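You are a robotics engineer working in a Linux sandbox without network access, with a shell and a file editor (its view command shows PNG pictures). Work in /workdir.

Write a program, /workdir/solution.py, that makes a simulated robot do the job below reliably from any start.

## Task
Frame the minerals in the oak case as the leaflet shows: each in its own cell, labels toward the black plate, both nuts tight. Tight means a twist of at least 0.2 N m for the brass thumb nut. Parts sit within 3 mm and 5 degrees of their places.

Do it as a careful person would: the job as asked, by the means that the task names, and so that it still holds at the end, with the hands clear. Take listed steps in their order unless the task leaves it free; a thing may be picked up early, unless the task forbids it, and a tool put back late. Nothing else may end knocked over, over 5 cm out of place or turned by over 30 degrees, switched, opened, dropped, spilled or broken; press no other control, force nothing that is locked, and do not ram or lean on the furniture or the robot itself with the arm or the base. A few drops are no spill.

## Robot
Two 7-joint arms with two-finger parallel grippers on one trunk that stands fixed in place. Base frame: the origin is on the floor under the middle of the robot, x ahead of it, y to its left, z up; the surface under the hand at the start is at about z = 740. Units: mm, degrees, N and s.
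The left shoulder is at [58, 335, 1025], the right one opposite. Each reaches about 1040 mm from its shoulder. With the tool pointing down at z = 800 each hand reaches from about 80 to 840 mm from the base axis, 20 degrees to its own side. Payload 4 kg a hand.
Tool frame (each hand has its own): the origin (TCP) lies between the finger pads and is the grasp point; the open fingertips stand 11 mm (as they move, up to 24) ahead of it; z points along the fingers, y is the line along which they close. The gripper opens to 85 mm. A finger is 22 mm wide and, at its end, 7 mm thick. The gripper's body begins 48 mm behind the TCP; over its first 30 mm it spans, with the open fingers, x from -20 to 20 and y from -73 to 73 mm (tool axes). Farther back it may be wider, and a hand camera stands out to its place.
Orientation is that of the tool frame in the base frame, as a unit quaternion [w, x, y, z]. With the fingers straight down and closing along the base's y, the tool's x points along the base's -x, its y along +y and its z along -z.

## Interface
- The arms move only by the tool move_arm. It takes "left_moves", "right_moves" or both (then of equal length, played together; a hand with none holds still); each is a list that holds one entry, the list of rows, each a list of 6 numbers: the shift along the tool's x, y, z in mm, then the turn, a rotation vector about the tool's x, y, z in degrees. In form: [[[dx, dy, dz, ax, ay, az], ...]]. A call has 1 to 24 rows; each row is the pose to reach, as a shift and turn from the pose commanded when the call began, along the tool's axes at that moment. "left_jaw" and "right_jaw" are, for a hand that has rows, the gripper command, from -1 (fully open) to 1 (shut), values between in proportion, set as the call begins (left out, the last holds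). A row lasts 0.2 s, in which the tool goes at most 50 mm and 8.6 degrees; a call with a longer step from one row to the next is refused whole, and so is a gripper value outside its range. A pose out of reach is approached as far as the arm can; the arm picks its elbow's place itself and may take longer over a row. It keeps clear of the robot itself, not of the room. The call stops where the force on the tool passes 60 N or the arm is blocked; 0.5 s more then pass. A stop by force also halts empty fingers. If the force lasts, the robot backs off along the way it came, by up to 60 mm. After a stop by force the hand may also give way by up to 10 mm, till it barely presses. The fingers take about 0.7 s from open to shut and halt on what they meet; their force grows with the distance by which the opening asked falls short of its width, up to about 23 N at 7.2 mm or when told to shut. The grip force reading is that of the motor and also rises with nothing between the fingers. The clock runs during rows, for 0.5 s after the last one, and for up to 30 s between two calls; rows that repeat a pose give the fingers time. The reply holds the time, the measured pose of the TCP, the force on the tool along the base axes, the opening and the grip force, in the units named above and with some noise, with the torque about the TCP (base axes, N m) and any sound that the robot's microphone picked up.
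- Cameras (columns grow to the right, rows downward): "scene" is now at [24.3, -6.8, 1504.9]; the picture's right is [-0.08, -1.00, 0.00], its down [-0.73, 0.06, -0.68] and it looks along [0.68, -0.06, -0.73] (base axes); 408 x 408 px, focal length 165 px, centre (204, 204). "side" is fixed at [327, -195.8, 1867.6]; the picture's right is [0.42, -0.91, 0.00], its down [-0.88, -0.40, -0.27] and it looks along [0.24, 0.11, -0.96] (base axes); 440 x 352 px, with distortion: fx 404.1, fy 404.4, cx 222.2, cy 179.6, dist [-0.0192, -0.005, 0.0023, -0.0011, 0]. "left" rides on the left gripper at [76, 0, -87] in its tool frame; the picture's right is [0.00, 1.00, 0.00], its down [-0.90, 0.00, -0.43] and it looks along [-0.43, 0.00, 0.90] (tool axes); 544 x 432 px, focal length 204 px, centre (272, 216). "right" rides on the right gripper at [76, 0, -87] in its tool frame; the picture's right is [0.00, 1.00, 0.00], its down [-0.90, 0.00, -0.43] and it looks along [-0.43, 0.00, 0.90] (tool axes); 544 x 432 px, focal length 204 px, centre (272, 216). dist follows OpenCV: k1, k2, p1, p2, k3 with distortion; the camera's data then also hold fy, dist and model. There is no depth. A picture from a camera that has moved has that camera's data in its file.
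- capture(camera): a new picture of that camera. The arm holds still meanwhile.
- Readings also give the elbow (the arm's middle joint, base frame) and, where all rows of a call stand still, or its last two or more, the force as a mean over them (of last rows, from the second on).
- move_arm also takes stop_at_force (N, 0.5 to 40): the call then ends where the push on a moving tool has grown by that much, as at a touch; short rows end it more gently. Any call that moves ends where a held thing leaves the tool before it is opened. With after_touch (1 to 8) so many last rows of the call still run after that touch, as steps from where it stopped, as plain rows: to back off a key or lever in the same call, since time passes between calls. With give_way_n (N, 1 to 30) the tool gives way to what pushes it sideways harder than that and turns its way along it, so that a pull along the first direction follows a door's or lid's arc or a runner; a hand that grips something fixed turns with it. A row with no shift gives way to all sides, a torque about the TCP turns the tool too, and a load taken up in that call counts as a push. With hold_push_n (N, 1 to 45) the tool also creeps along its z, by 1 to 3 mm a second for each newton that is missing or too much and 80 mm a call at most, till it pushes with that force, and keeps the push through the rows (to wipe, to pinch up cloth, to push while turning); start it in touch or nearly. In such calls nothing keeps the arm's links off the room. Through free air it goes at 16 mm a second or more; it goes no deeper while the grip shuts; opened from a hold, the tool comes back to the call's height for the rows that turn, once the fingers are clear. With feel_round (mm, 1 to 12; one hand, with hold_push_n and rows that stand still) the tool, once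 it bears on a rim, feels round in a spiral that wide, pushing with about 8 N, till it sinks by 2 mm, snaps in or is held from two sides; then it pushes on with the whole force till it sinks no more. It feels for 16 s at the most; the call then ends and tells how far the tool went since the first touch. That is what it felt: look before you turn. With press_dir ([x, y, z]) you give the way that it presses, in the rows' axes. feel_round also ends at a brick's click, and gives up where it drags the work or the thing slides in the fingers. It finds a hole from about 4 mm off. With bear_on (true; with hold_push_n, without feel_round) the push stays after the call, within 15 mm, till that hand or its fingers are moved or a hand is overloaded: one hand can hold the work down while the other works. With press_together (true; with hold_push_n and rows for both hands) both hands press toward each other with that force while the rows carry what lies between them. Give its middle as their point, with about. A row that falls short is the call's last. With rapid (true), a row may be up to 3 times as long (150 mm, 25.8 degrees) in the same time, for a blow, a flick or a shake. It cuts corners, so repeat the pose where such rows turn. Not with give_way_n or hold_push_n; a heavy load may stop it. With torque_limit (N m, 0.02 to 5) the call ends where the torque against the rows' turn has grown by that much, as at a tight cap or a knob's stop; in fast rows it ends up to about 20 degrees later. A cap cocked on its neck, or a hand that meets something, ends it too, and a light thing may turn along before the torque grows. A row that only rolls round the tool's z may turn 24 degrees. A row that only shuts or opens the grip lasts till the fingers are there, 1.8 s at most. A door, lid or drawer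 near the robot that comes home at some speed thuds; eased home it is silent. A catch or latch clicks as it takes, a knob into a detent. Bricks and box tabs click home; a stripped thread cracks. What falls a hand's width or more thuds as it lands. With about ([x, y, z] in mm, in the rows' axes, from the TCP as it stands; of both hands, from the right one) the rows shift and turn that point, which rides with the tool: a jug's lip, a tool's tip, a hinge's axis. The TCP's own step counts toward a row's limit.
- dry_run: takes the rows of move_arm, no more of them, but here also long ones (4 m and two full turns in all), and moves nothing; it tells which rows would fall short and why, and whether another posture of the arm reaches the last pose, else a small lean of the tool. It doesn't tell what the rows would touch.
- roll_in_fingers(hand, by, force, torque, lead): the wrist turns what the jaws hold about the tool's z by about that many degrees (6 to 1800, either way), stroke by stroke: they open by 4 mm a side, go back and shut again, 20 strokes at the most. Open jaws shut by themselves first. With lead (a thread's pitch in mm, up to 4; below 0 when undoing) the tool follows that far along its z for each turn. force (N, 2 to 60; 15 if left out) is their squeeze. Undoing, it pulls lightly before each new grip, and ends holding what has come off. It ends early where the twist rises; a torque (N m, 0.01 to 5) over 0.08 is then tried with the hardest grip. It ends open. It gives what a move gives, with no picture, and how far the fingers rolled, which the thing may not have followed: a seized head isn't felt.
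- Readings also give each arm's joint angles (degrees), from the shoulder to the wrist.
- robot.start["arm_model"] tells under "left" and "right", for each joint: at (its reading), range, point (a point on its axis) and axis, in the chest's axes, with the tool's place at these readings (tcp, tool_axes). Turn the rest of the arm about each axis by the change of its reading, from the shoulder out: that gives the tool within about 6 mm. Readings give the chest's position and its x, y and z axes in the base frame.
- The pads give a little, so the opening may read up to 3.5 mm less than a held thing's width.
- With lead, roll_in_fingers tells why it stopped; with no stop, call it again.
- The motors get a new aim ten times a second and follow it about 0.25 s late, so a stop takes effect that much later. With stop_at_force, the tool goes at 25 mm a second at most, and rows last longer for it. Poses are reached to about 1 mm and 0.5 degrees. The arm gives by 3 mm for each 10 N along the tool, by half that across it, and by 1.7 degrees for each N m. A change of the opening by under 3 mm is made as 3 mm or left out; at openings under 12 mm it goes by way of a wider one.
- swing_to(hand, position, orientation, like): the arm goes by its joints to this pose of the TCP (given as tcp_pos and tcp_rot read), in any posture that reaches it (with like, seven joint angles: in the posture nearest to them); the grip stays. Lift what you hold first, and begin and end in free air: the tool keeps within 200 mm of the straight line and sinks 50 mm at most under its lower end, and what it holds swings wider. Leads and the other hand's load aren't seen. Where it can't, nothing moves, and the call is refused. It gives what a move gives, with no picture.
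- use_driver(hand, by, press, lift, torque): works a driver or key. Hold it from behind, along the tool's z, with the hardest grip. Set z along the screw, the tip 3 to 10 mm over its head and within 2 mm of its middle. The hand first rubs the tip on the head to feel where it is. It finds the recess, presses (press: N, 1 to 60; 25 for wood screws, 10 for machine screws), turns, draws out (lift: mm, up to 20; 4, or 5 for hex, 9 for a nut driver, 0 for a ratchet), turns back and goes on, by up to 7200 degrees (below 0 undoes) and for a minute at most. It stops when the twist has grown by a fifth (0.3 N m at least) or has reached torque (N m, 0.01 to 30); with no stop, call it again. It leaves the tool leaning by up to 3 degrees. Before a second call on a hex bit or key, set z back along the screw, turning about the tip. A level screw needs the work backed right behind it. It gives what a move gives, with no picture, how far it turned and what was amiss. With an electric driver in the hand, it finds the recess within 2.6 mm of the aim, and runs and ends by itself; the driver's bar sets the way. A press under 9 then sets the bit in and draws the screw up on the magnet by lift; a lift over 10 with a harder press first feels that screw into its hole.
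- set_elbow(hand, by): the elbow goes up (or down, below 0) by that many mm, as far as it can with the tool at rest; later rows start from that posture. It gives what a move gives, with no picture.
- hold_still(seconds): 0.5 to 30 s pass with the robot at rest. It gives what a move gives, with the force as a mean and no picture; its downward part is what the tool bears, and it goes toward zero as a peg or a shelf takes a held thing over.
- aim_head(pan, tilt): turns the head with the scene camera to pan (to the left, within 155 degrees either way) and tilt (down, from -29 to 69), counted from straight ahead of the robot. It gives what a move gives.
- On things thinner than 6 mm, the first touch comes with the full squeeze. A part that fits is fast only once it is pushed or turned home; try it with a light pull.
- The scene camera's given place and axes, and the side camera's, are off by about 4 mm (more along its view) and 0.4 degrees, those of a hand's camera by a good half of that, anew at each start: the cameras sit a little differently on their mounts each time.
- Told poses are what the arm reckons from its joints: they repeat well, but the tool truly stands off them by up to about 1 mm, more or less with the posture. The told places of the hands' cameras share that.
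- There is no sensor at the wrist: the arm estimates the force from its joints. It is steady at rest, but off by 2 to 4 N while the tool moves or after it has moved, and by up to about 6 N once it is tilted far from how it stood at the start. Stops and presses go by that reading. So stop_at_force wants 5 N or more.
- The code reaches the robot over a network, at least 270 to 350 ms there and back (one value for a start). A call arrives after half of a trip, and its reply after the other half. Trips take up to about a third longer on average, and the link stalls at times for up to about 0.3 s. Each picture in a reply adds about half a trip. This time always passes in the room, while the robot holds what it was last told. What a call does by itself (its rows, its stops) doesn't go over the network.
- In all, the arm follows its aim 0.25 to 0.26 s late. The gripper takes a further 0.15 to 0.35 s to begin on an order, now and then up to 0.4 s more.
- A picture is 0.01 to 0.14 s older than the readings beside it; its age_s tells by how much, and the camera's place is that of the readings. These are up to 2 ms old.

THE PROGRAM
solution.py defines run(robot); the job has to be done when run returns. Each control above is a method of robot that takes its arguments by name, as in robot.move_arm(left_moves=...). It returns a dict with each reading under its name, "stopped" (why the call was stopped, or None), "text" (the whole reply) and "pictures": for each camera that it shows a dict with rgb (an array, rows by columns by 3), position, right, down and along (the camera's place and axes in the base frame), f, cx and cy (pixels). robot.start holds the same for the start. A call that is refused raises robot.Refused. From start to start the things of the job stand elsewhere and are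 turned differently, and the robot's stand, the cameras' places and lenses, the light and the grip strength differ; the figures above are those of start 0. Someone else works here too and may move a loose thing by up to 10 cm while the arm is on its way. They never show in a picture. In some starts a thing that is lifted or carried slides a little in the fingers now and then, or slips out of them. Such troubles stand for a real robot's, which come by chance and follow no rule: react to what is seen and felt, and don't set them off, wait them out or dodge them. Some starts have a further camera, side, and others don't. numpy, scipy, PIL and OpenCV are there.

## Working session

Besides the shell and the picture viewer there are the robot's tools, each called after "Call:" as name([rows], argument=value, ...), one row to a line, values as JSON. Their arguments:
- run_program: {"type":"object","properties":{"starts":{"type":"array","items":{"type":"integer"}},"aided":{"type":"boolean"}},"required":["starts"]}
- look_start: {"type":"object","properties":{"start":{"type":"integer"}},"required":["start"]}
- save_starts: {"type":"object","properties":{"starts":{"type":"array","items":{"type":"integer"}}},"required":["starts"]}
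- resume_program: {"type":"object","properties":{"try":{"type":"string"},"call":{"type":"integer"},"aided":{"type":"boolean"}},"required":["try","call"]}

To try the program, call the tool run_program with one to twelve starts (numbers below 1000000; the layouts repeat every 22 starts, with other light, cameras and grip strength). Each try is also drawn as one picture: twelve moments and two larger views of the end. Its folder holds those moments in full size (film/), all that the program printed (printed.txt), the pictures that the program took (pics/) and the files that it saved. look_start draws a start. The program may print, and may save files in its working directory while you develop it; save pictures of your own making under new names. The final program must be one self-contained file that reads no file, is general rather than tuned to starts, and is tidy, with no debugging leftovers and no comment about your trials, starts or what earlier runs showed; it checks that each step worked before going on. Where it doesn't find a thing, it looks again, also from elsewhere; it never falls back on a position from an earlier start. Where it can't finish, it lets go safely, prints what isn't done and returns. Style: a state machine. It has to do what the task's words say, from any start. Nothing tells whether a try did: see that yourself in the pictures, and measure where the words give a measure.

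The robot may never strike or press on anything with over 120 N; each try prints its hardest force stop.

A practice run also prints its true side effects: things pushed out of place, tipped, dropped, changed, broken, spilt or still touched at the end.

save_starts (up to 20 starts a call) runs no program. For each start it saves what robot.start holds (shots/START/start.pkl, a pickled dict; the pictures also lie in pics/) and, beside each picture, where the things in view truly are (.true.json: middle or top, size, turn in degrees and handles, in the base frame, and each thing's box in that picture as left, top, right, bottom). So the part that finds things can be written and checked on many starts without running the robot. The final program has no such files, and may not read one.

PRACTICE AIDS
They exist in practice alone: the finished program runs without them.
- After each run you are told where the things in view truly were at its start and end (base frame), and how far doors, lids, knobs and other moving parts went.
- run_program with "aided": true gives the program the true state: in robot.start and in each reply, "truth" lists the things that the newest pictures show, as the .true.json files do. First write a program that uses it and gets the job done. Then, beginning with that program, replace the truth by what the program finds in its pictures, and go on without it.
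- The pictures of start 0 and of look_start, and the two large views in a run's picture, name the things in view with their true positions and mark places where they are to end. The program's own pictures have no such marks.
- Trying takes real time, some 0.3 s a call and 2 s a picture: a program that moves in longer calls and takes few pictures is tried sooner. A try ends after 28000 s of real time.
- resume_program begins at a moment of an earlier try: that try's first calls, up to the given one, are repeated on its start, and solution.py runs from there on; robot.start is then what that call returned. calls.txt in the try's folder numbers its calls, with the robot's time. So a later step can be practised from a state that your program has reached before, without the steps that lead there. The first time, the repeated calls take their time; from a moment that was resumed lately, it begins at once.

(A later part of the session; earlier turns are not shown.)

View /workdir/v/a.png

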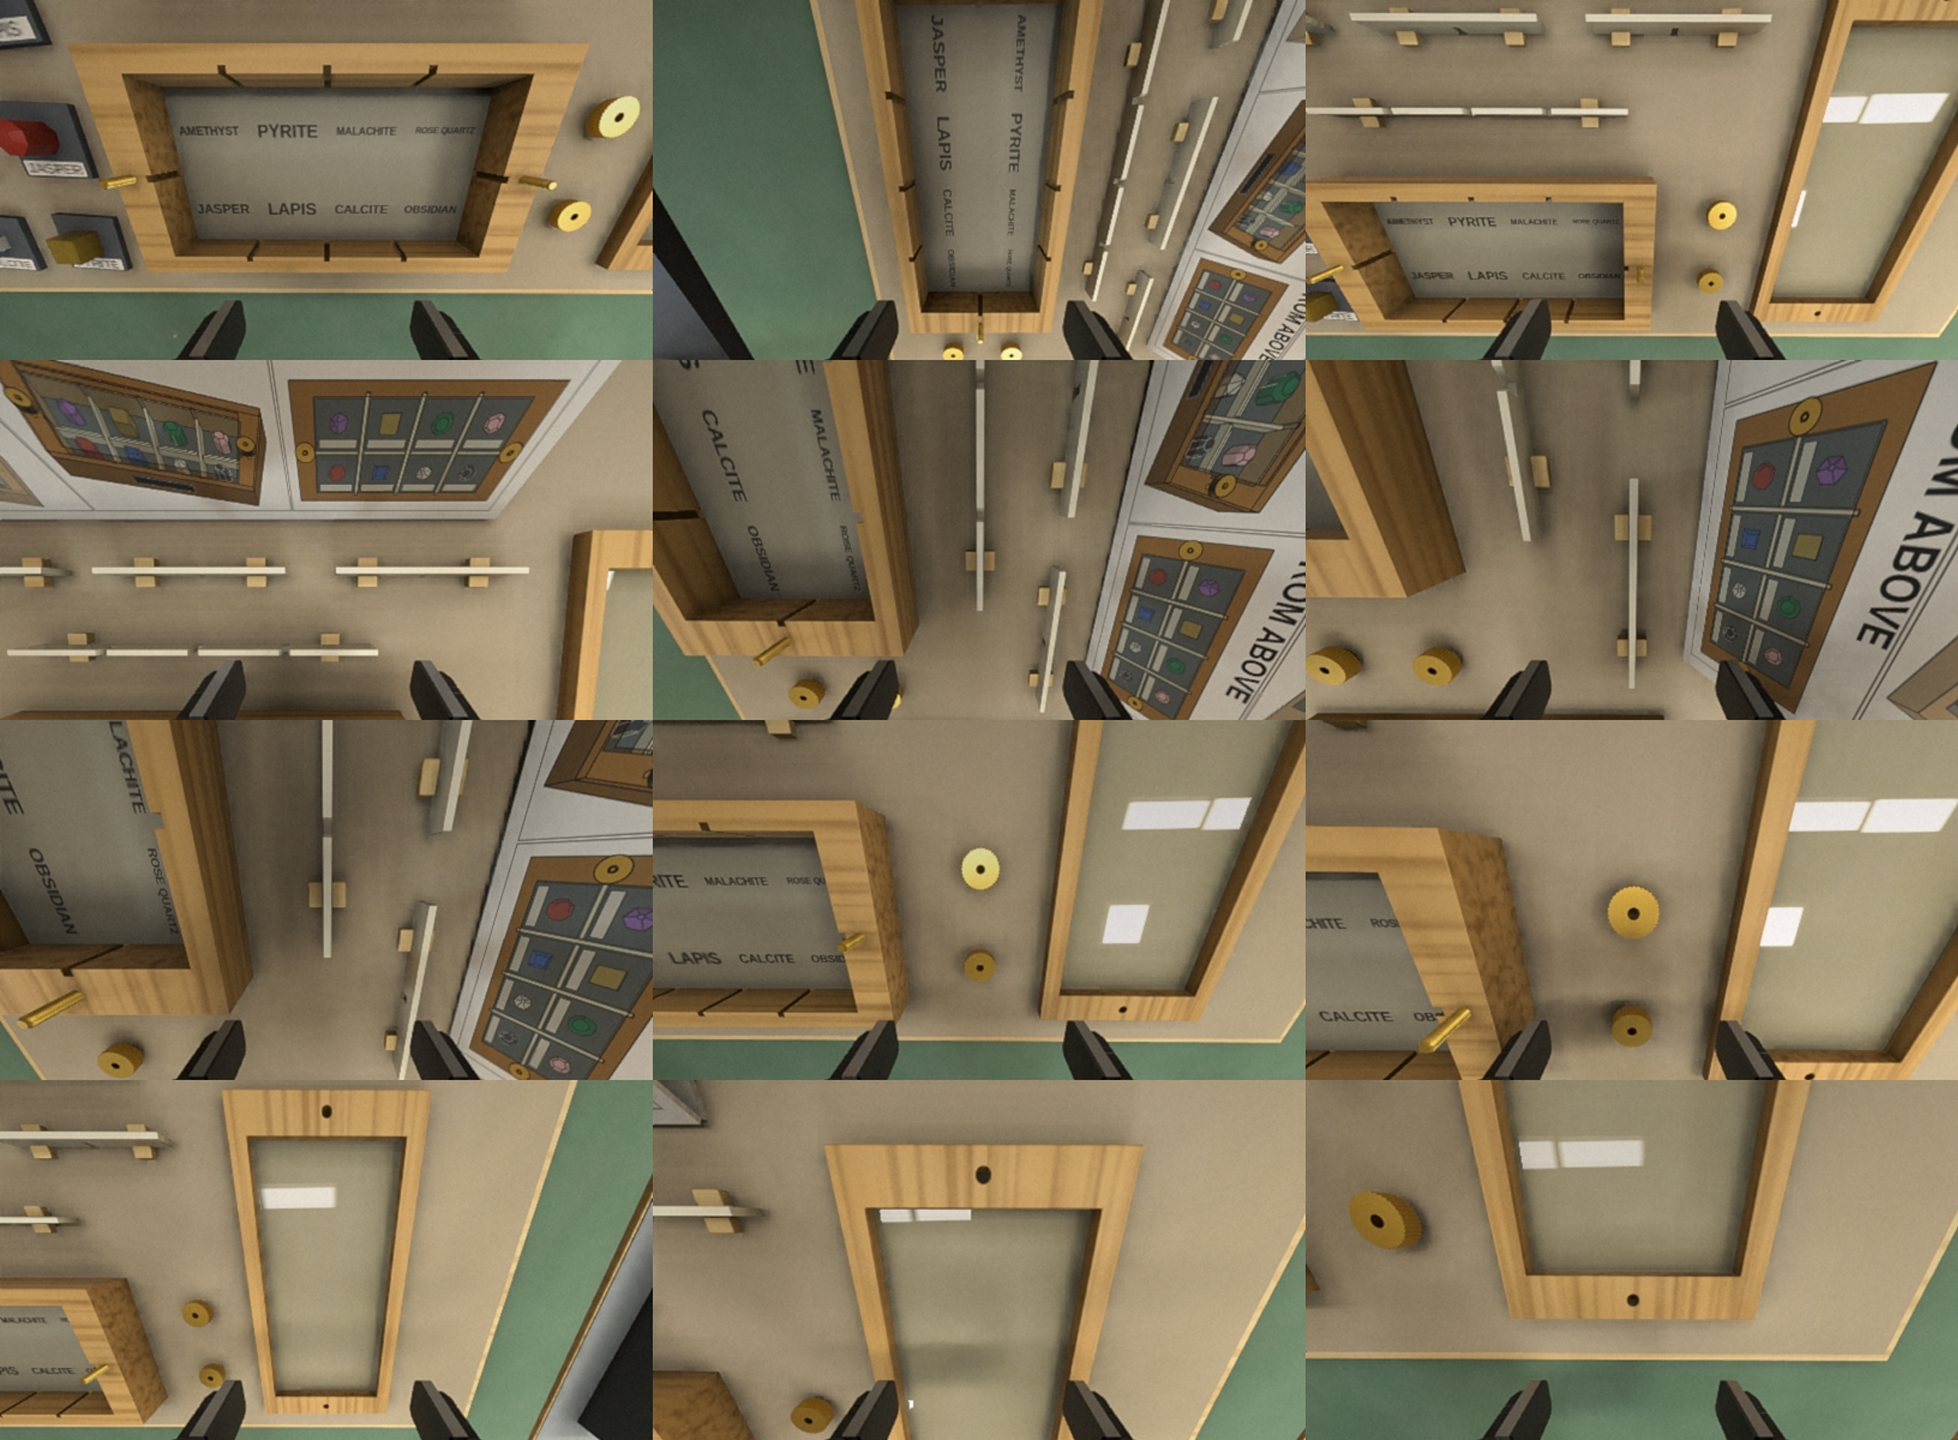

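```bash
cd /workdir; mkdir -p src; cat > src/a_base.py <<'E'
import itertools

import cv2
import numpy as np
from scipy.optimize import least_squares
from scipy.spatial.transform import Rotation

# ----------------------------------------------------------------------------
# Poses: 4 x 4 matrices, mm and degrees
# ----------------------------------------------------------------------------

X, Y, Z = np.eye(3)
inv = np.linalg.inv
norm = np.linalg.norm


def pose(x=0.0, y=0.0, z=0.0, rx=0.0, ry=0.0, rz=0.0):
    """A shift and a rotation vector as a matrix."""
    T = np.eye(4)
    T[:3, :3] = Rotation.from_rotvec([rx, ry, rz], degrees=True).as_matrix()
    T[:3, 3] = x, y, z
    return T


def six(T):
    """The inverse of pose()."""
    return np.r_[T[:3, 3], Rotation.from_matrix(T[:3, :3]).as_rotvec(degrees=True)]


def apply(T, points):
    return np.asarray(points, float) @ T[:3, :3].T + T[:3, 3]


def yaw_of(T):
    return np.degrees(np.arctan2(T[1, 0], T[0, 0]))


def lean_of(T):
    """The angle between a frame's z axis and the vertical."""
    return np.degrees(np.arccos(np.clip(T[2, 2], -1, 1)))


def wrap(angle, period=360.0):
    return (angle + period / 2) % period - period / 2


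def at_height(T, z):
    return pose(z=z - T[2, 3]) @ T


E
cat > src/b_edges.py <<'E'
# ----------------------------------------------------------------------------
# Fitting edge models to pictures
# ----------------------------------------------------------------------------

class Shape:
    """Points on a thing's edges, in its own frame, and the boxes it is made of.

    Each point lies between two faces. Its tint weighs red, green and blue so
    that the first face (for an outline: the whole body) outshines what is next to it.
    """

    def __init__(self):
        self.rows = np.zeros((0, 13))
        self.boxes = []

    def add(self, points, face, side, tint, outline=False):
        parts = [np.broadcast_to(np.asarray(v, float), np.shape(points)) for v in (points, face, side, tint)]
        self.rows = np.r_[self.rows, np.c_[np.hstack(parts), np.full(len(points), outline)]]

    def line(self, a, b, face, side, tint, outline=False, step=2.5, trim=1.2):
        a, b = np.asarray(a, float), np.asarray(b, float)
        length = norm(b - a)
        along = np.linspace(trim, length - trim, max(2, int(length / step)))
        self.add(a + np.outer(along / length, b - a), face, side, tint, outline)

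    def rectangle(self, low, high, z, tint, face=Z, hole=False, **how):
        (x0, y0), (x1, y1), out = low, high, -1 if hole else 1
        for a, b, side in (((x0, y0), (x1, y0), -Y), ((x0, y1), (x1, y1), Y),
                           ((x0, y0), (x0, y1), -X), ((x1, y0), (x1, y1), X)):
            self.line((*a, z), (*b, z), face, out * side, tint, **how)

    def circle(self, centre, radius, tint, face=Z, hole=False, outline=False, count=24):
        angles = np.arange(count) * 2 * np.pi / count
        out = np.c_[np.cos(angles), np.sin(angles), 0 * angles]
        self.add(centre + radius * out, face, -out if hole else out, tint, outline)

    def box(self, low, high):
        self.boxes.append((low, high))


def hidden(points, eye, T, boxes):
    """Which points lie behind one of the boxes (given in the frame T) as seen from the eye."""
    if not len(boxes):
        return np.zeros(len(points), bool)
    boxes, back = np.asarray(boxes, float), inv(T)
    start = apply(back, points)[:, None]
    ray = apply(back, eye) - start
    ray[np.abs(ray) < 1e-9] = 1e-9
    a, b = (boxes[:, 0] - start) / ray, (boxes[:, 1] - start) / ray
    enter, leave = np.minimum(a, b).max(2), np.maximum(a, b).min(2)
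    return ((enter < leave) & (leave > 0) & (enter < 1)).any(1)


class View:
    """A hand camera's picture with the poses of the camera and the tool."""

    def __init__(self, picture, tool, mount, opening):
        self.rgb = picture["rgb"].astype(np.float32)
        self.smooth = cv2.GaussianBlur(self.rgb, (0, 0), 0.7)
        self.f = picture["f"]
        self.centre = np.array([picture["cx"], picture["cy"]]) - 0.5
        self.tool, self.camera, self.opening = tool, tool @ mount, opening

    def project(self, points, camera=None):
        local = apply(inv(self.camera if camera is None else camera), points)
        return self.centre + self.f * local[..., :2] / np.maximum(local[..., 2:], 1e-3)

    def colours(self, pixels):
        """The picture at pixel places of the shape (n, m, 2)."""
        return cv2.remap(self.smooth, pixels.astype(np.float32), None, cv2.INTER_CUBIC,
                         borderMode=cv2.BORDER_REPLICATE)

    def sees(self, points, blockers=(), gripper=True, border=4):
        pixels, size = self.project(points), np.array(self.rgb.shape[1::-1])
        seen = ((pixels > border) & (pixels < size - 1 - border)).all(1)
        if gripper:
            blockers = [*blockers, (self.tool, gripper_boxes(self.opening, margin=2.5))]
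        for T, boxes in blockers:
            seen &= ~hidden(points, self.camera[:3, 3], T, boxes)
        return seen


class Match:
    """The places in a view where the edges of a shape, expected at T, show."""

    def __init__(self, view, shape, T, reach, blockers=(), gripper=True):
        rows, eye = shape.rows, apply(inv(T), view.camera[:3, 3])
        points, face, side = rows[:, :3], rows[:, 3:6], rows[:, 6:9]
        outline = rows[:, 12] > 0
        sight = (eye - points) / norm(eye - points, axis=1, keepdims=True)
        first, second = (face * sight).sum(1), (side * sight).sum(1)
        use = np.where(outline, first * second < 0, first > 0.15)
        use &= view.sees(apply(T, points + 0.3 * (face + side)), [*blockers, (T, shape.boxes)], gripper)
        self.view, self.expected = view, int(use.sum())
        self.index, self.points = np.flatnonzero(use), points[use]
        self.pixels = self.normals = np.zeros((0, 2))
        if not self.expected:
            return
        inward = -(side + face * outline[:, None])[use]
        pixels = view.project(apply(T, self.points))
        along = view.project(apply(T, self.points + 0.1 * np.cross(face, side)[use])) - pixels
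        along /= norm(along, axis=1, keepdims=True) + 1e-12
        normals = along[:, ::-1] * [1, -1]
        normals *= np.sign(((view.project(apply(T, self.points + 0.1 * inward)) - pixels) * normals).sum(1))[:, None]
        steps = np.arange(-reach - 1, reach + 1.01, 0.5)
        lines = pixels[:, None] + steps[:, None] * normals[:, None]
        colour = sum(view.colours(lines + k * along[:, None]) for k in (-1, 0, 1)) / 3
        profile = (colour * rows[use, None, 9:12]).sum(2)
        slope = profile[:, 2:] - profile[:, :-2]
        left, middle, right = slope[:, :-2], slope[:, 1:-1], slope[:, 2:]
        peaks = np.where((middle >= left) & (middle > right), middle, 0)
        best = (peaks / (1 + 0.5 * (steps[2:-2] / reach) ** 2)).argmax(1)
        pick = np.arange(len(best)), best
        offset = steps[2:-2][best] + 0.25 * (left[pick] - right[pick]) / np.minimum(
            left[pick] - 2 * middle[pick] + right[pick], -1e-6)
        found = peaks[pick] > FAINTEST_EDGE
        self.index, self.points, self.normals = self.index[found], self.points[found], normals[found]
        self.pixels = (pixels + offset[:, None] * normals)[found]

    def misses(self, T, camera=None):
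        """By how many pixels the shape at T misses each edge."""
        return ((self.view.project(apply(T, self.points), camera) - self.pixels) * self.normals).sum(1)


def solve(misses, prior, start, scale):
    """Robust least squares of pixel misses and a weighted prior, by Gauss-Newton steps."""
    value = np.array(start, float)
    for _ in range(5):
        miss, held = misses(value), prior(value)
        nudges = value + 1e-3 * np.eye(len(value))
        weight = 1 / (1 + (miss / scale) ** 2) / EDGE_NOISE
        slopes = np.array([np.r_[(misses(v) - miss) * weight, prior(v) - held] for v in nudges]).T * 1e3
        step = np.linalg.lstsq(slopes, -np.r_[miss * weight, held], rcond=None)[0]
        value += step
        if np.abs(step).max() < 0.01:
            break
    return value


def fit(views, shape, T, spread, reaches=(5, 3, 1.5), blockers=()):
    """Refines the pose T; spread tells how far off its six coordinates may be.

    Returns the pose and the share of the expected edge points that agree with it.
    """
    spread = np.asarray(spread, float)
    basis = np.eye(6)[spread > 0]
    value = np.zeros(len(basis))

    def placed(v):
        return T @ pose(*v @ basis)

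    for reach in reaches:
        matches = [Match(view, shape, placed(value), reach, blockers) for view in views]
        if sum(len(m.points) for m in matches) < 12:
            return T, 0.0
        value = solve(lambda v: np.concatenate([m.misses(placed(v)) for m in matches]),
                      lambda v: v / spread[spread > 0], value, 0.4 * reach)
    agree = sum((np.abs(m.misses(placed(value))) < 0.7).sum() for m in matches)
    return placed(value), agree / sum(m.expected for m in matches)


FAINTEST_EDGE = 2.5
EDGE_NOISE = 0.6


def fingertip(opening):
    """How far the fingertips stand ahead of the TCP."""
    return np.sqrt(57.5 ** 2 - (opening / 2 - 5.7) ** 2) - 33.0


def gripper_boxes(opening, margin=0.0):
    """The fingers, their links and the palm, in the tool frame."""
    tip, gap = fingertip(opening), opening / 2
    boxes = [((-38, -38, -140), (38, 38, -62))]
    for half, near, far, top, bottom in ((11, 0, 7, 37, 0), (11, 0, 11, 37, 6), (11, 0, 14, 37, 22),
                                         (14, 0, 20, 50, 37), (14, 0, 31, 60, 44), (20, -2, 58, 110, 56)):
        for sign in (1, -1):
            ys = sorted((sign * (gap + near), sign * (gap + far)))
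            boxes.append(((-half, ys[0], tip - top), (half, ys[1], tip - bottom)))
    return np.array(boxes, float) + np.array([-margin, margin])[:, None]


E
cat > dev.py <<'E'
import pickle,glob,json
from PIL import Image
exec(open('src/a_base.py').read()); exec(open('src/b_edges.py').read())
OAK=(2/2,0,-1/2); WHITE=(0.2,0.3,0.5); DARK=(-.4,-.4,-.2); BRASS=(.5,.5,-1)
def campose(p):
    T=np.eye(4); u,_,vt=np.linalg.svd(np.c_[p['right'],p['down'],p['along']]); T[:3,:3]=u@vt; T[:3,3]=p['position']; return T
a=np.radians(25.48)
NOM=np.eye(4); NOM[:3,:3]=np.c_[[0,1,0],[-np.cos(a),0,-np.sin(a)],[-np.sin(a),0,np.cos(a)]]
NOMS={'left':pose(75.2,.7,-88.1)@NOM,'right':pose(75.0,.4,-87.0)@NOM}
def mkview(p,side,w=85.1,fix=np.zeros(6)):
    v=View(p,campose(p)@inv(NOMS[side]),NOMS[side]@pose(*fix),w); v.side=side; return v
def loadpic(f):
    p=json.load(open(f[:-4]+'.json')); p['rgb']=np.array(Image.open(f).convert('RGB')); return p
def draw(view,items,s=3,crop=None):
    im=cv2.resize(view.rgb,None,fx=s,fy=s,interpolation=cv2.INTER_CUBIC).clip(0,255).astype(np.uint8)
    for m,T in items:
        if not len(m.points): continue
        r=m.misses(T); uv=view.project(apply(T,m.points))
        for q,e in zip(uv,r):
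            cv2.circle(im,tuple(np.round(((q+.5)*s-.5)*8).astype(int)),8,(0,255,0) if abs(e)<.7 else (255,0,0),-1,cv2.LINE_AA,3)
    if crop: im=im[crop[1]*s:crop[3]*s,crop[0]*s:crop[2]*s]
    return im
def sheet(ims,cols,out='v/a.png'):
    h=max(i.shape[0] for i in ims); w=max(i.shape[1] for i in ims)
    W=np.zeros((h*((len(ims)+cols-1)//cols),w*cols,3),np.uint8)
    for k,i in enumerate(ims): W[h*(k//cols):h*(k//cols)+i.shape[0],w*(k%cols):w*(k%cols)+i.shape[1]]=i
    cv2.imwrite(out,W[...,::-1])
np.set_printoptions(suppress=True,precision=2,linewidth=200)
E
cat > m1.py <<'E'
from dev import *
G=pickle.load(open('runs/007_start5/log.pkl','rb'))
def case(d):
    ox,oy,ix,iy,H,sw,sdx,sdy,pitch,fl=d
    s=Shape()
    def ln(a,b,f,sd,t,n): 
        a,b=np.array(a,float),np.array(b,float); L=norm(b-a); k=np.linspace(1.2/L,1-1.2/L,n)[:,None]; s.add(a+k*(b-a),f,sd,t)
    for g in (1,-1):
        ln((g*ox,-oy,H),(g*ox,oy,H),Z,g*X,OAK,80); ln((-ox,g*oy,H),(ox,g*oy,H),Z,g*Y,OAK,40)
        ys=[-iy,-pitch-sw,-pitch+sw,-sw,sw,pitch-sw,pitch+sw,iy]
        for a,b in zip(ys[::2],ys[1::2]): ln((g*ix,a,H),(g*ix,b,H),Z,-g*X,OAK,18)
        for a,b in((-ix,-sw),(sw,ix)): ln((a,g*iy,H),(b,g*iy,H),Z,-g*Y,OAK,18)
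        for y in (-pitch,0,pitch):
            ln((g*(ix+sdx),y-sw,H),(g*(ix+sdx),y+sw,H),Z,-g*X,OAK,2)
            for h in (1,-1): ln((g*ix,y+h*sw,H),(g*(ix+sdx),y+h*sw,H),Z,-h*Y,OAK,2)
        ln((-sw,g*(iy+sdy),H),(sw,g*(iy+sdy),H),Z,-g*Y,OAK,2)
        for h in (1,-1): ln((h*sw,g*iy,H),(h*sw,g*(iy+sdy),H),Z,-h*X,OAK,2)
        ln((g*ix,-iy,fl),(g*ix,iy,fl),Z,g*X,(0,0,1),40); ln((-ix,g*iy,fl),(ix,g*iy,fl),Z,g*Y,(0,0,1),20)
    for g in (1,-1):
        s.box((min(g*ix+g*.8,g*ox),-oy,0),(max(g*ix+g*.8,g*ox),oy,H-.1)); s.box((-ox,min(g*iy+g*.8,g*oy),0),(ox,max(g*iy+g*.8,g*oy),H-.1))
    return s
def bundle(V,build,d,T0,freed,reaches=(7,4,2,1.5,1.5),fix0=None,sp=.4,sr=.06,fixsig=1,zsig=5,blockers=(),errs=None,csig=(10,10,5,.02,.02,5)):
    d=np.array(d,float); nd=len(freed); n=len(V)
    x=np.zeros(nd+6+12+6*n)
    if fix0 is not None: x[nd+6:nd+18]=fix0
    x0=x.copy()
    sig=np.r_[[5]*nd,csig,np.tile([2.5,2.5,2.5,.3,.3,.3],2)*fixsig,np.tile([sp]*3+[sr]*3,n)]
    def un(x):
        dd=d.copy(); dd[freed]+=x[:nd]; T=T0@pose(*x[nd:nd+6])
        cams=[v.tool@pose(*x[nd+18+6*i:nd+24+6*i])@NOMS[v.side]@pose(*x[nd+6+6*(v.side=='right'):][:6]) for i,v in enumerate(V)]
        return dd,T,cams
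    cache={}
    def sh(dd):
        k=dd.tobytes()
        if k not in cache: cache[k]=build(dd)
        return cache[k]
    for reach in reaches:
        dd,T,cams=un(x)
        for v,c in zip(V,cams): v.camera=c
        M=[Match(v,sh(dd),T,reach,blockers) for v in V]
        def mis(x):
            dd,T,cams=un(x); P=sh(dd).rows[:,:3]; o=[]
            for m,c in zip(M,cams):
                m.points=P[m.index]; o.append(m.misses(T,c))
            return np.concatenate(o)
        x=solve(mis,lambda x:(x-x0)/sig,x,.4*reach)
    dd,T,cams=un(x); r=mis(x)
    for v,c in zip(V,cams): v.camera=c
    print('dims',dd,'pose',six(T),'mad',np.median(abs(r)).round(3),'in',(abs(r)<.7).sum(),sum(m.expected for m in M))
    print('fix',x[nd+6:nd+18])
    return dd,T,x[nd+6:nd+18],x[nd+18:].reshape(-1,6),M
if __name__=='__main__':
    V=[mkview(g['pic'],g['side']) for g in G if g['tag']=='case']
    d=[74,148,60,122,45,2.3,4,4,62,5]
    dd,T,fix,e,M=bundle(V,case,d,pose(536,-76,749,0,0,-4),[0,2,3,5,6,7,8,9])
    print(e)
    sheet([draw(V[i],[(M[i],T)],2,(0,0,544,290)) for i in (1,2,3,8)],2)
E
time python3 m1.py
```

```text
dims [ 73.93 148.    59.8  121.77  45.     2.26   3.97   3.95  61.97   5.87] pose [536.17 -75.89 749.67   0.03  -0.    -4.18] mad 0.086 in 12521 13396
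fix [-1.47 -1.48  4.01 -0.08 -0.26 -0.05 -0.94 -2.67 -4.17 -0.16 -0.09 -0.09]
[[ 0.08  0.09 -0.06 -0.01  0.    0.02]
 [-0.04  0.25  0.05  0.03  0.01  0.01]
 [-0.16  0.02  0.05  0.01 -0.04  0.  ]
 [-0.19 -0.35 -0.05  0.03 -0.06  0.02]
 [-0.21  0.12  0.17 -0.01 -0.02 -0.01]
 [-0.09  0.06  0.08 -0.03  0.01  0.02]
 [ 0.21 -0.07 -0.05 -0.    0.03 -0.01]
 [ 0.23 -0.05 -0.44 -0.    0.04 -0.  ]
 [ 0.12 -0.25  0.19  0.02 -0.   -0.02]
 [-0.15 -0.01  0.13  0.01 -0.01 -0.03]
 [ 0.08 -0.19  0.02 -0.01  0.01 -0.  ]
 [ 0.2   0.37 -0.16 -0.03  0.02  0.02]
 [ 0.05 -0.05 -0.05  0.01 -0.    0.  ]
 [ 0.12 -0.   -0.    0.02  0.02 -0.01]
 [ 0.    0.07 -0.13  0.01 -0.02  0.  ]
 [ 0.23  0.1  -0.02  0.01 -0.04  0.02]
 [ 0.05 -0.03  0.02  0.    0.01 -0.01]
 [-0.1  -0.09  0.08 -0.    0.01  0.01]
 [-0.03  0.08  0.18 -0.   -0.01 -0.01]
 [-0.38 -0.1  -0.07 -0.01  0.01  0.  ]
 [ 0.04  0.06 -0.02  0.01 -0.    0.  ]
 [-0.05 -0.12  0.09 -0.01 -0.   -0.01]
 [ 0.    0.1   0.16 -0.03  0.01 -0.  ]
 [ 0.06 -0.07 -0.12  0.    0.01  0.  ]]
real	0m9.570s
user	0m11.031s
sys	0m0.636s
```

View /workdir/v/a.png

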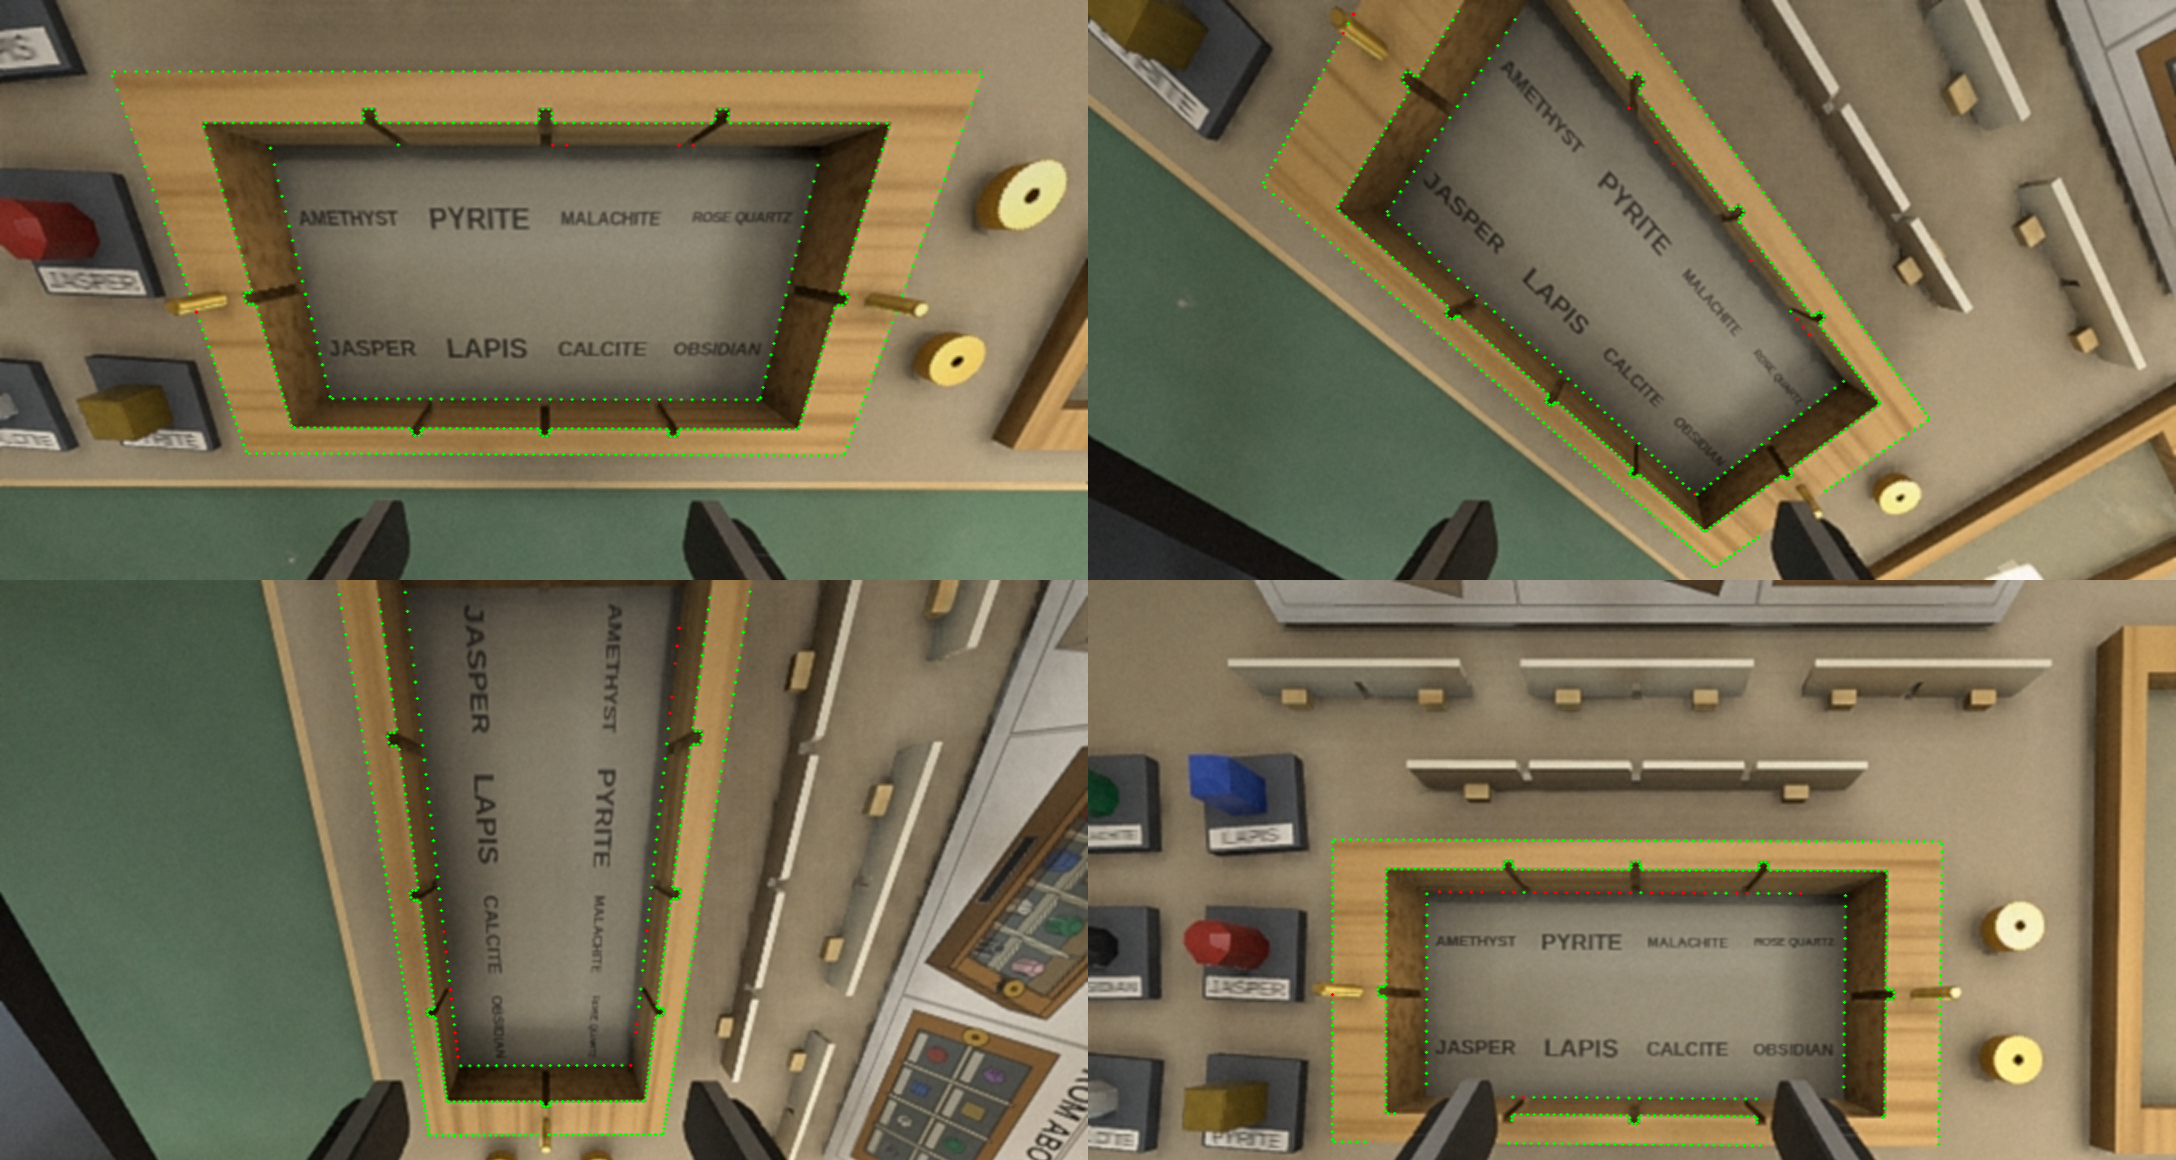

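```bash
cd /workdir; cat > m2.py <<'E'
from m1 import *
import dev
for gam in (1,1.5,2.2):
    V=[mkview(g['pic'],g['side']) for g in G if g['tag']=='case']
    for v in V: v.smooth=cv2.GaussianBlur(160*(v.rgb/160)**gam,(0,0),.7)
    d=[74,148,60,122,45,2.3,4,4,62,5]
    dd,T,fix,e,M=bundle(V,case,d,pose(536,-76,749,0,0,-4),[0,2,3,5,6,7,8,9],reaches=(7,3,1.5))
pickle.dump((T,fix),open('cal5.pkl','wb'))
E
time python3 m2.py
```

```text
dims [ 73.93 148.    59.8  121.77  45.     2.25   3.97   3.95  61.97   5.87] pose [536.17 -75.89 749.67   0.03  -0.    -4.18] mad 0.087 in 12515 13395
fix [-1.47 -1.48  4.02 -0.08 -0.26 -0.05 -0.94 -2.66 -4.16 -0.16 -0.09 -0.09]
dims [ 73.9  148.    59.87 121.86  45.     2.35   4.     3.98  61.98   5.49] pose [536.17 -75.91 749.66   0.03  -0.    -4.18] mad 0.08 in 12511 13395
fix [-1.48 -1.5   3.98 -0.09 -0.26 -0.05 -0.94 -2.67 -4.19 -0.16 -0.08 -0.09]
dims [ 73.87 148.    59.95 121.98  45.     2.47   4.04   4.01  62.01   5.01] pose [536.17 -75.92 749.66   0.03  -0.01  -4.18] mad 0.074 in 12378 13396
fix [-1.48 -1.51  3.92 -0.09 -0.26 -0.06 -0.95 -2.68 -4.25 -0.17 -0.08 -0.09]
real	0m16.759s
user	0m20.846s
sys	0m0.879s
```

```bash
cd /workdir; sed -i 's|self.smooth = cv2.GaussianBlur(self.rgb, (0, 0), 0.7)|self.smooth = cv2.GaussianBlur(160 * (self.rgb / 160) ** 2.2, (0, 0), 0.7)|' src/b_edges.py
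cat > m3.py <<'E'
from m1 import *
T,fix=pickle.load(open('cal5.pkl','rb')); C=T@pose(z=-.7)
def ln(s,a,b,f,sd,t,n,o=False):
    a,b=np.array(a,float),np.array(b,float); L=norm(b-a); k=np.linspace(1.2/L,1-1.2/L,n)[:,None]; s.add(a+k*(b-a),f,sd,t,o)
def rect(s,x0,y0,x1,y1,z,t,nx,ny,hole=False,face=Z,o=False):
    g=-1 if hole else 1
    ln(s,(x0,y0,z),(x1,y0,z),face,-g*Y,t,nx,o);ln(s,(x0,y1,z),(x1,y1,z),face,g*Y,t,nx,o)
    ln(s,(x0,y0,z),(x0,y1,z),face,-g*X,t,ny,o);ln(s,(x1,y0,z),(x1,y1,z),face,g*X,t,ny,o)
def views(ix): return [mkview(G[i]['pic'],G[i]['side']) for i in ix]
kw=dict(fix0=fix,fixsig=.001,sp=.2,sr=.03,reaches=(4,3,2,1.5,1.5))
blk=[(C,[((-74,-148,0),(74,148,46))])]
ims=[]
def longd(d):
    t,L,H,nw,p,fy,fw,fx,fh,gap=d; s=Shape()
    ys=[-L,-p-nw,-p+nw,-nw,nw,p-nw,p+nw,L]
    for a,b in zip(ys[::2],ys[1::2]): rect(s,-t,a,t,b,H,WHITE,2,25)
    for g in (1,-1):
        for h in (1,-1):
            x0,x1=sorted((h*gap,h*fx)); rect(s,x0,g*fy-fw,x1,g*fy+fw,fh,OAK,4,5)
    s.box((-t,-L,0),(t,L,H-.1)); return s
V=views([2,5,6,10,14,15,16,17,18,19,29,33,37])
dd,P,_,_,M=bundle(V,longd,[2,125.5,22,2.5,62,88,7,12,6,2.5],C@pose(125,0,0),list(range(10)),blockers=blk,csig=(3,3,.01,.02,.02,1),**kw); print('long',six(inv(C)@P))
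ims+=[draw(V[i],[(M[i],P)],3,(100,0,444,260)) for i in (5,9)]
def shortd(d):
    t,L,H,fy,fw,fx,fh,gap=d; s=Shape()
    rect(s,-t,-L,t,L,H,WHITE,2,50)
    for g in (1,-1):
        for h in (1,-1):
            x0,x1=sorted((h*gap,h*fx)); rect(s,x0,g*fy-fw,x1,g*fy+fw,fh,OAK,4,5)
    s.box((-t,-L,0),(t,L,H-.1)); return s
dd,P,_,_,M=bundle(V,shortd,[2,63.5,22,38,7,12,6,2.5],C@pose(180,-160,0),list(range(8)),blockers=blk,csig=(3,3,.01,.02,.02,1),**kw); print('short',six(inv(C)@P))
def front(d):
    ox,oy,ix,iy,H,hy,hr,gl=d; s=Shape()
    rect(s,-ox,-oy,ox,oy,H,OAK,40,80); rect(s,-ix,-iy,ix,iy,H,OAK,40,80,True)
    for g in (1,-1): s.circle(np.array((0,g*hy,H)),hr,OAK,hole=True)
    rect(s,-ix,-iy,ix,iy,gl,(0,0,1),40,80)
    for g in (1,-1):
        s.box((min(g*ix+g*.8,g*ox),-oy,0),(max(g*ix+g*.8,g*ox),oy,H-.1)); s.box((-ox,min(g*iy+g*.8,g*oy),0),(ox,max(g*iy+g*.8,g*oy),H-.1))
    return s
V=views([2,14,20,21,22,23,24,25,26,27])
dd,P,_,_,M=bundle(V,front,[74,148,60,122,14,135,3.5,2],C@pose(60,-345,0,0,0,90),list(range(8)),blockers=blk,csig=(3,3,.01,.02,.02,1),**kw); print('front',six(inv(C)@P))
ims+=[draw(V[i],[(M[i],P)],3,(100,0,444,260)) for i in (5,7)]
def nut(d):
    r,hr,H,b=d; s=Shape()
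    s.circle(np.array((0,0,H)),r,BRASS,outline=True,count=48); s.circle(np.array((0,0,H)),hr,(.5,.5,0),hole=True)
    s.circle(np.array((0,0,b)),r,BRASS,face=-Z,outline=True,count=48); return s
V=views([2,3,6,14,17,18,19,20,21,22,24,25,26,27])
dd,P,_,_,M=bundle(V,nut,[12.7,2.7,15,3],C@pose(40,-215,0),list(range(4)),blockers=blk,csig=(3,3,.01,.02,.02,.01),**kw); print('nut',six(inv(C)@P))
ims+=[draw(V[i],[(M[i],P)],3,(0,0,344,260)) for i in (5,10)]
def tile(d):
    h,H,x0,x1,ly,b=d; s=Shape()
    rect(s,-h,-h,h,h,H,DARK,20,20,o=True); rect(s,-h,-h,h,h,b,DARK,20,20,face=-Z,o=True); rect(s,x0,-ly,x1,ly,H,WHITE,5,20)
    s.box((-9,-12,H),(16,12,35)); return s
V=views([29,30,33,37,41,42])
for o in ((24,225,-2),(21,313,1)):
  dd,P,_,_,M=bundle(V,tile,[27.5,6,-26,-13,25,0],C@pose(o[0],o[1],0,0,0,o[2]),list(range(6)),blockers=blk,csig=(3,3,.01,.02,.02,3),**kw); print('tile',six(inv(C)@P))
ims+=[draw(V[i],[(M[i],P)],3,(100,0,444,260)) for i in (4,5)]
sheet(ims,2)
E
time python3 m3.py
```

```text
dims [  1.95 125.06  22.     3.73  61.84  91.12   4.94  10.25   6.76   2.85] pose [660.81 -84.91 748.97   0.02  -0.01  -4.17] mad 0.086 in 2306 2444
fix [-1.48 -1.51  3.92 -0.09 -0.26 -0.06 -0.95 -2.68 -4.25 -0.17 -0.08 -0.09]
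long [124.96   0.12   0.    -0.    -0.     0.01]
dims [ 1.94 63.16 22.13 39.96  6.71 10.23  6.89  2.92] pose [ 703.89 -248.16  748.9     0.03   -0.     -4.16] mad 0.081 in 1267 1293
fix [-1.48 -1.51  3.92 -0.09 -0.26 -0.06 -0.95 -2.68 -4.25 -0.17 -0.08 -0.09]
short [ 179.82 -159.55    0.      0.      0.      0.02]
dims [ 73.87 147.76  60.38 122.35  13.44 136.25   3.69  -0.08] pose [ 571.15 -424.35  748.79    0.01   -0.02   85.81] mad 0.093 in 4355 4724
fix [-1.48 -1.51  3.92 -0.09 -0.26 -0.06 -0.95 -2.68 -4.25 -0.17 -0.08 -0.09]
front [  60.28 -344.95   -0.     -0.01    0.01   89.98]
dims [13.07  3.   14.92  4.14] pose [ 560.66 -292.92  748.86    0.03   -0.01   -4.18] mad 0.13 in 552 694
fix [-1.48 -1.51  3.92 -0.09 -0.26 -0.06 -0.95 -2.68 -4.25 -0.17 -0.08 -0.09]
nut [  40.24 -214.64    0.     -0.      0.     -0.  ]
dims [ 25.55   7.99 -27.75 -16.24  25.02  -2.93] pose [577.52 147.43 749.07   0.03  -0.01  -6.15] mad 0.132 in 610 714
fix [-1.48 -1.51  3.92 -0.09 -0.26 -0.06 -0.95 -2.68 -4.25 -0.17 -0.08 -0.09]
tile [ 24.96 225.77  -0.     0.    -0.    -1.97]
dims [ 27.77   7.75 -25.54 -14.11  24.23   0.4 ] pose [581.64 234.82 749.11   0.03  -0.01  -2.91] mad 0.149 in 383 436
fix [-1.48 -1.51  3.92 -0.09 -0.26 -0.06 -0.95 -2.68 -4.25 -0.17 -0.08 -0.09]
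tile [ 22.7  313.23   0.    -0.     0.     1.27]
real	0m10.188s
user	0m17.588s
sys	0m0.328s
```

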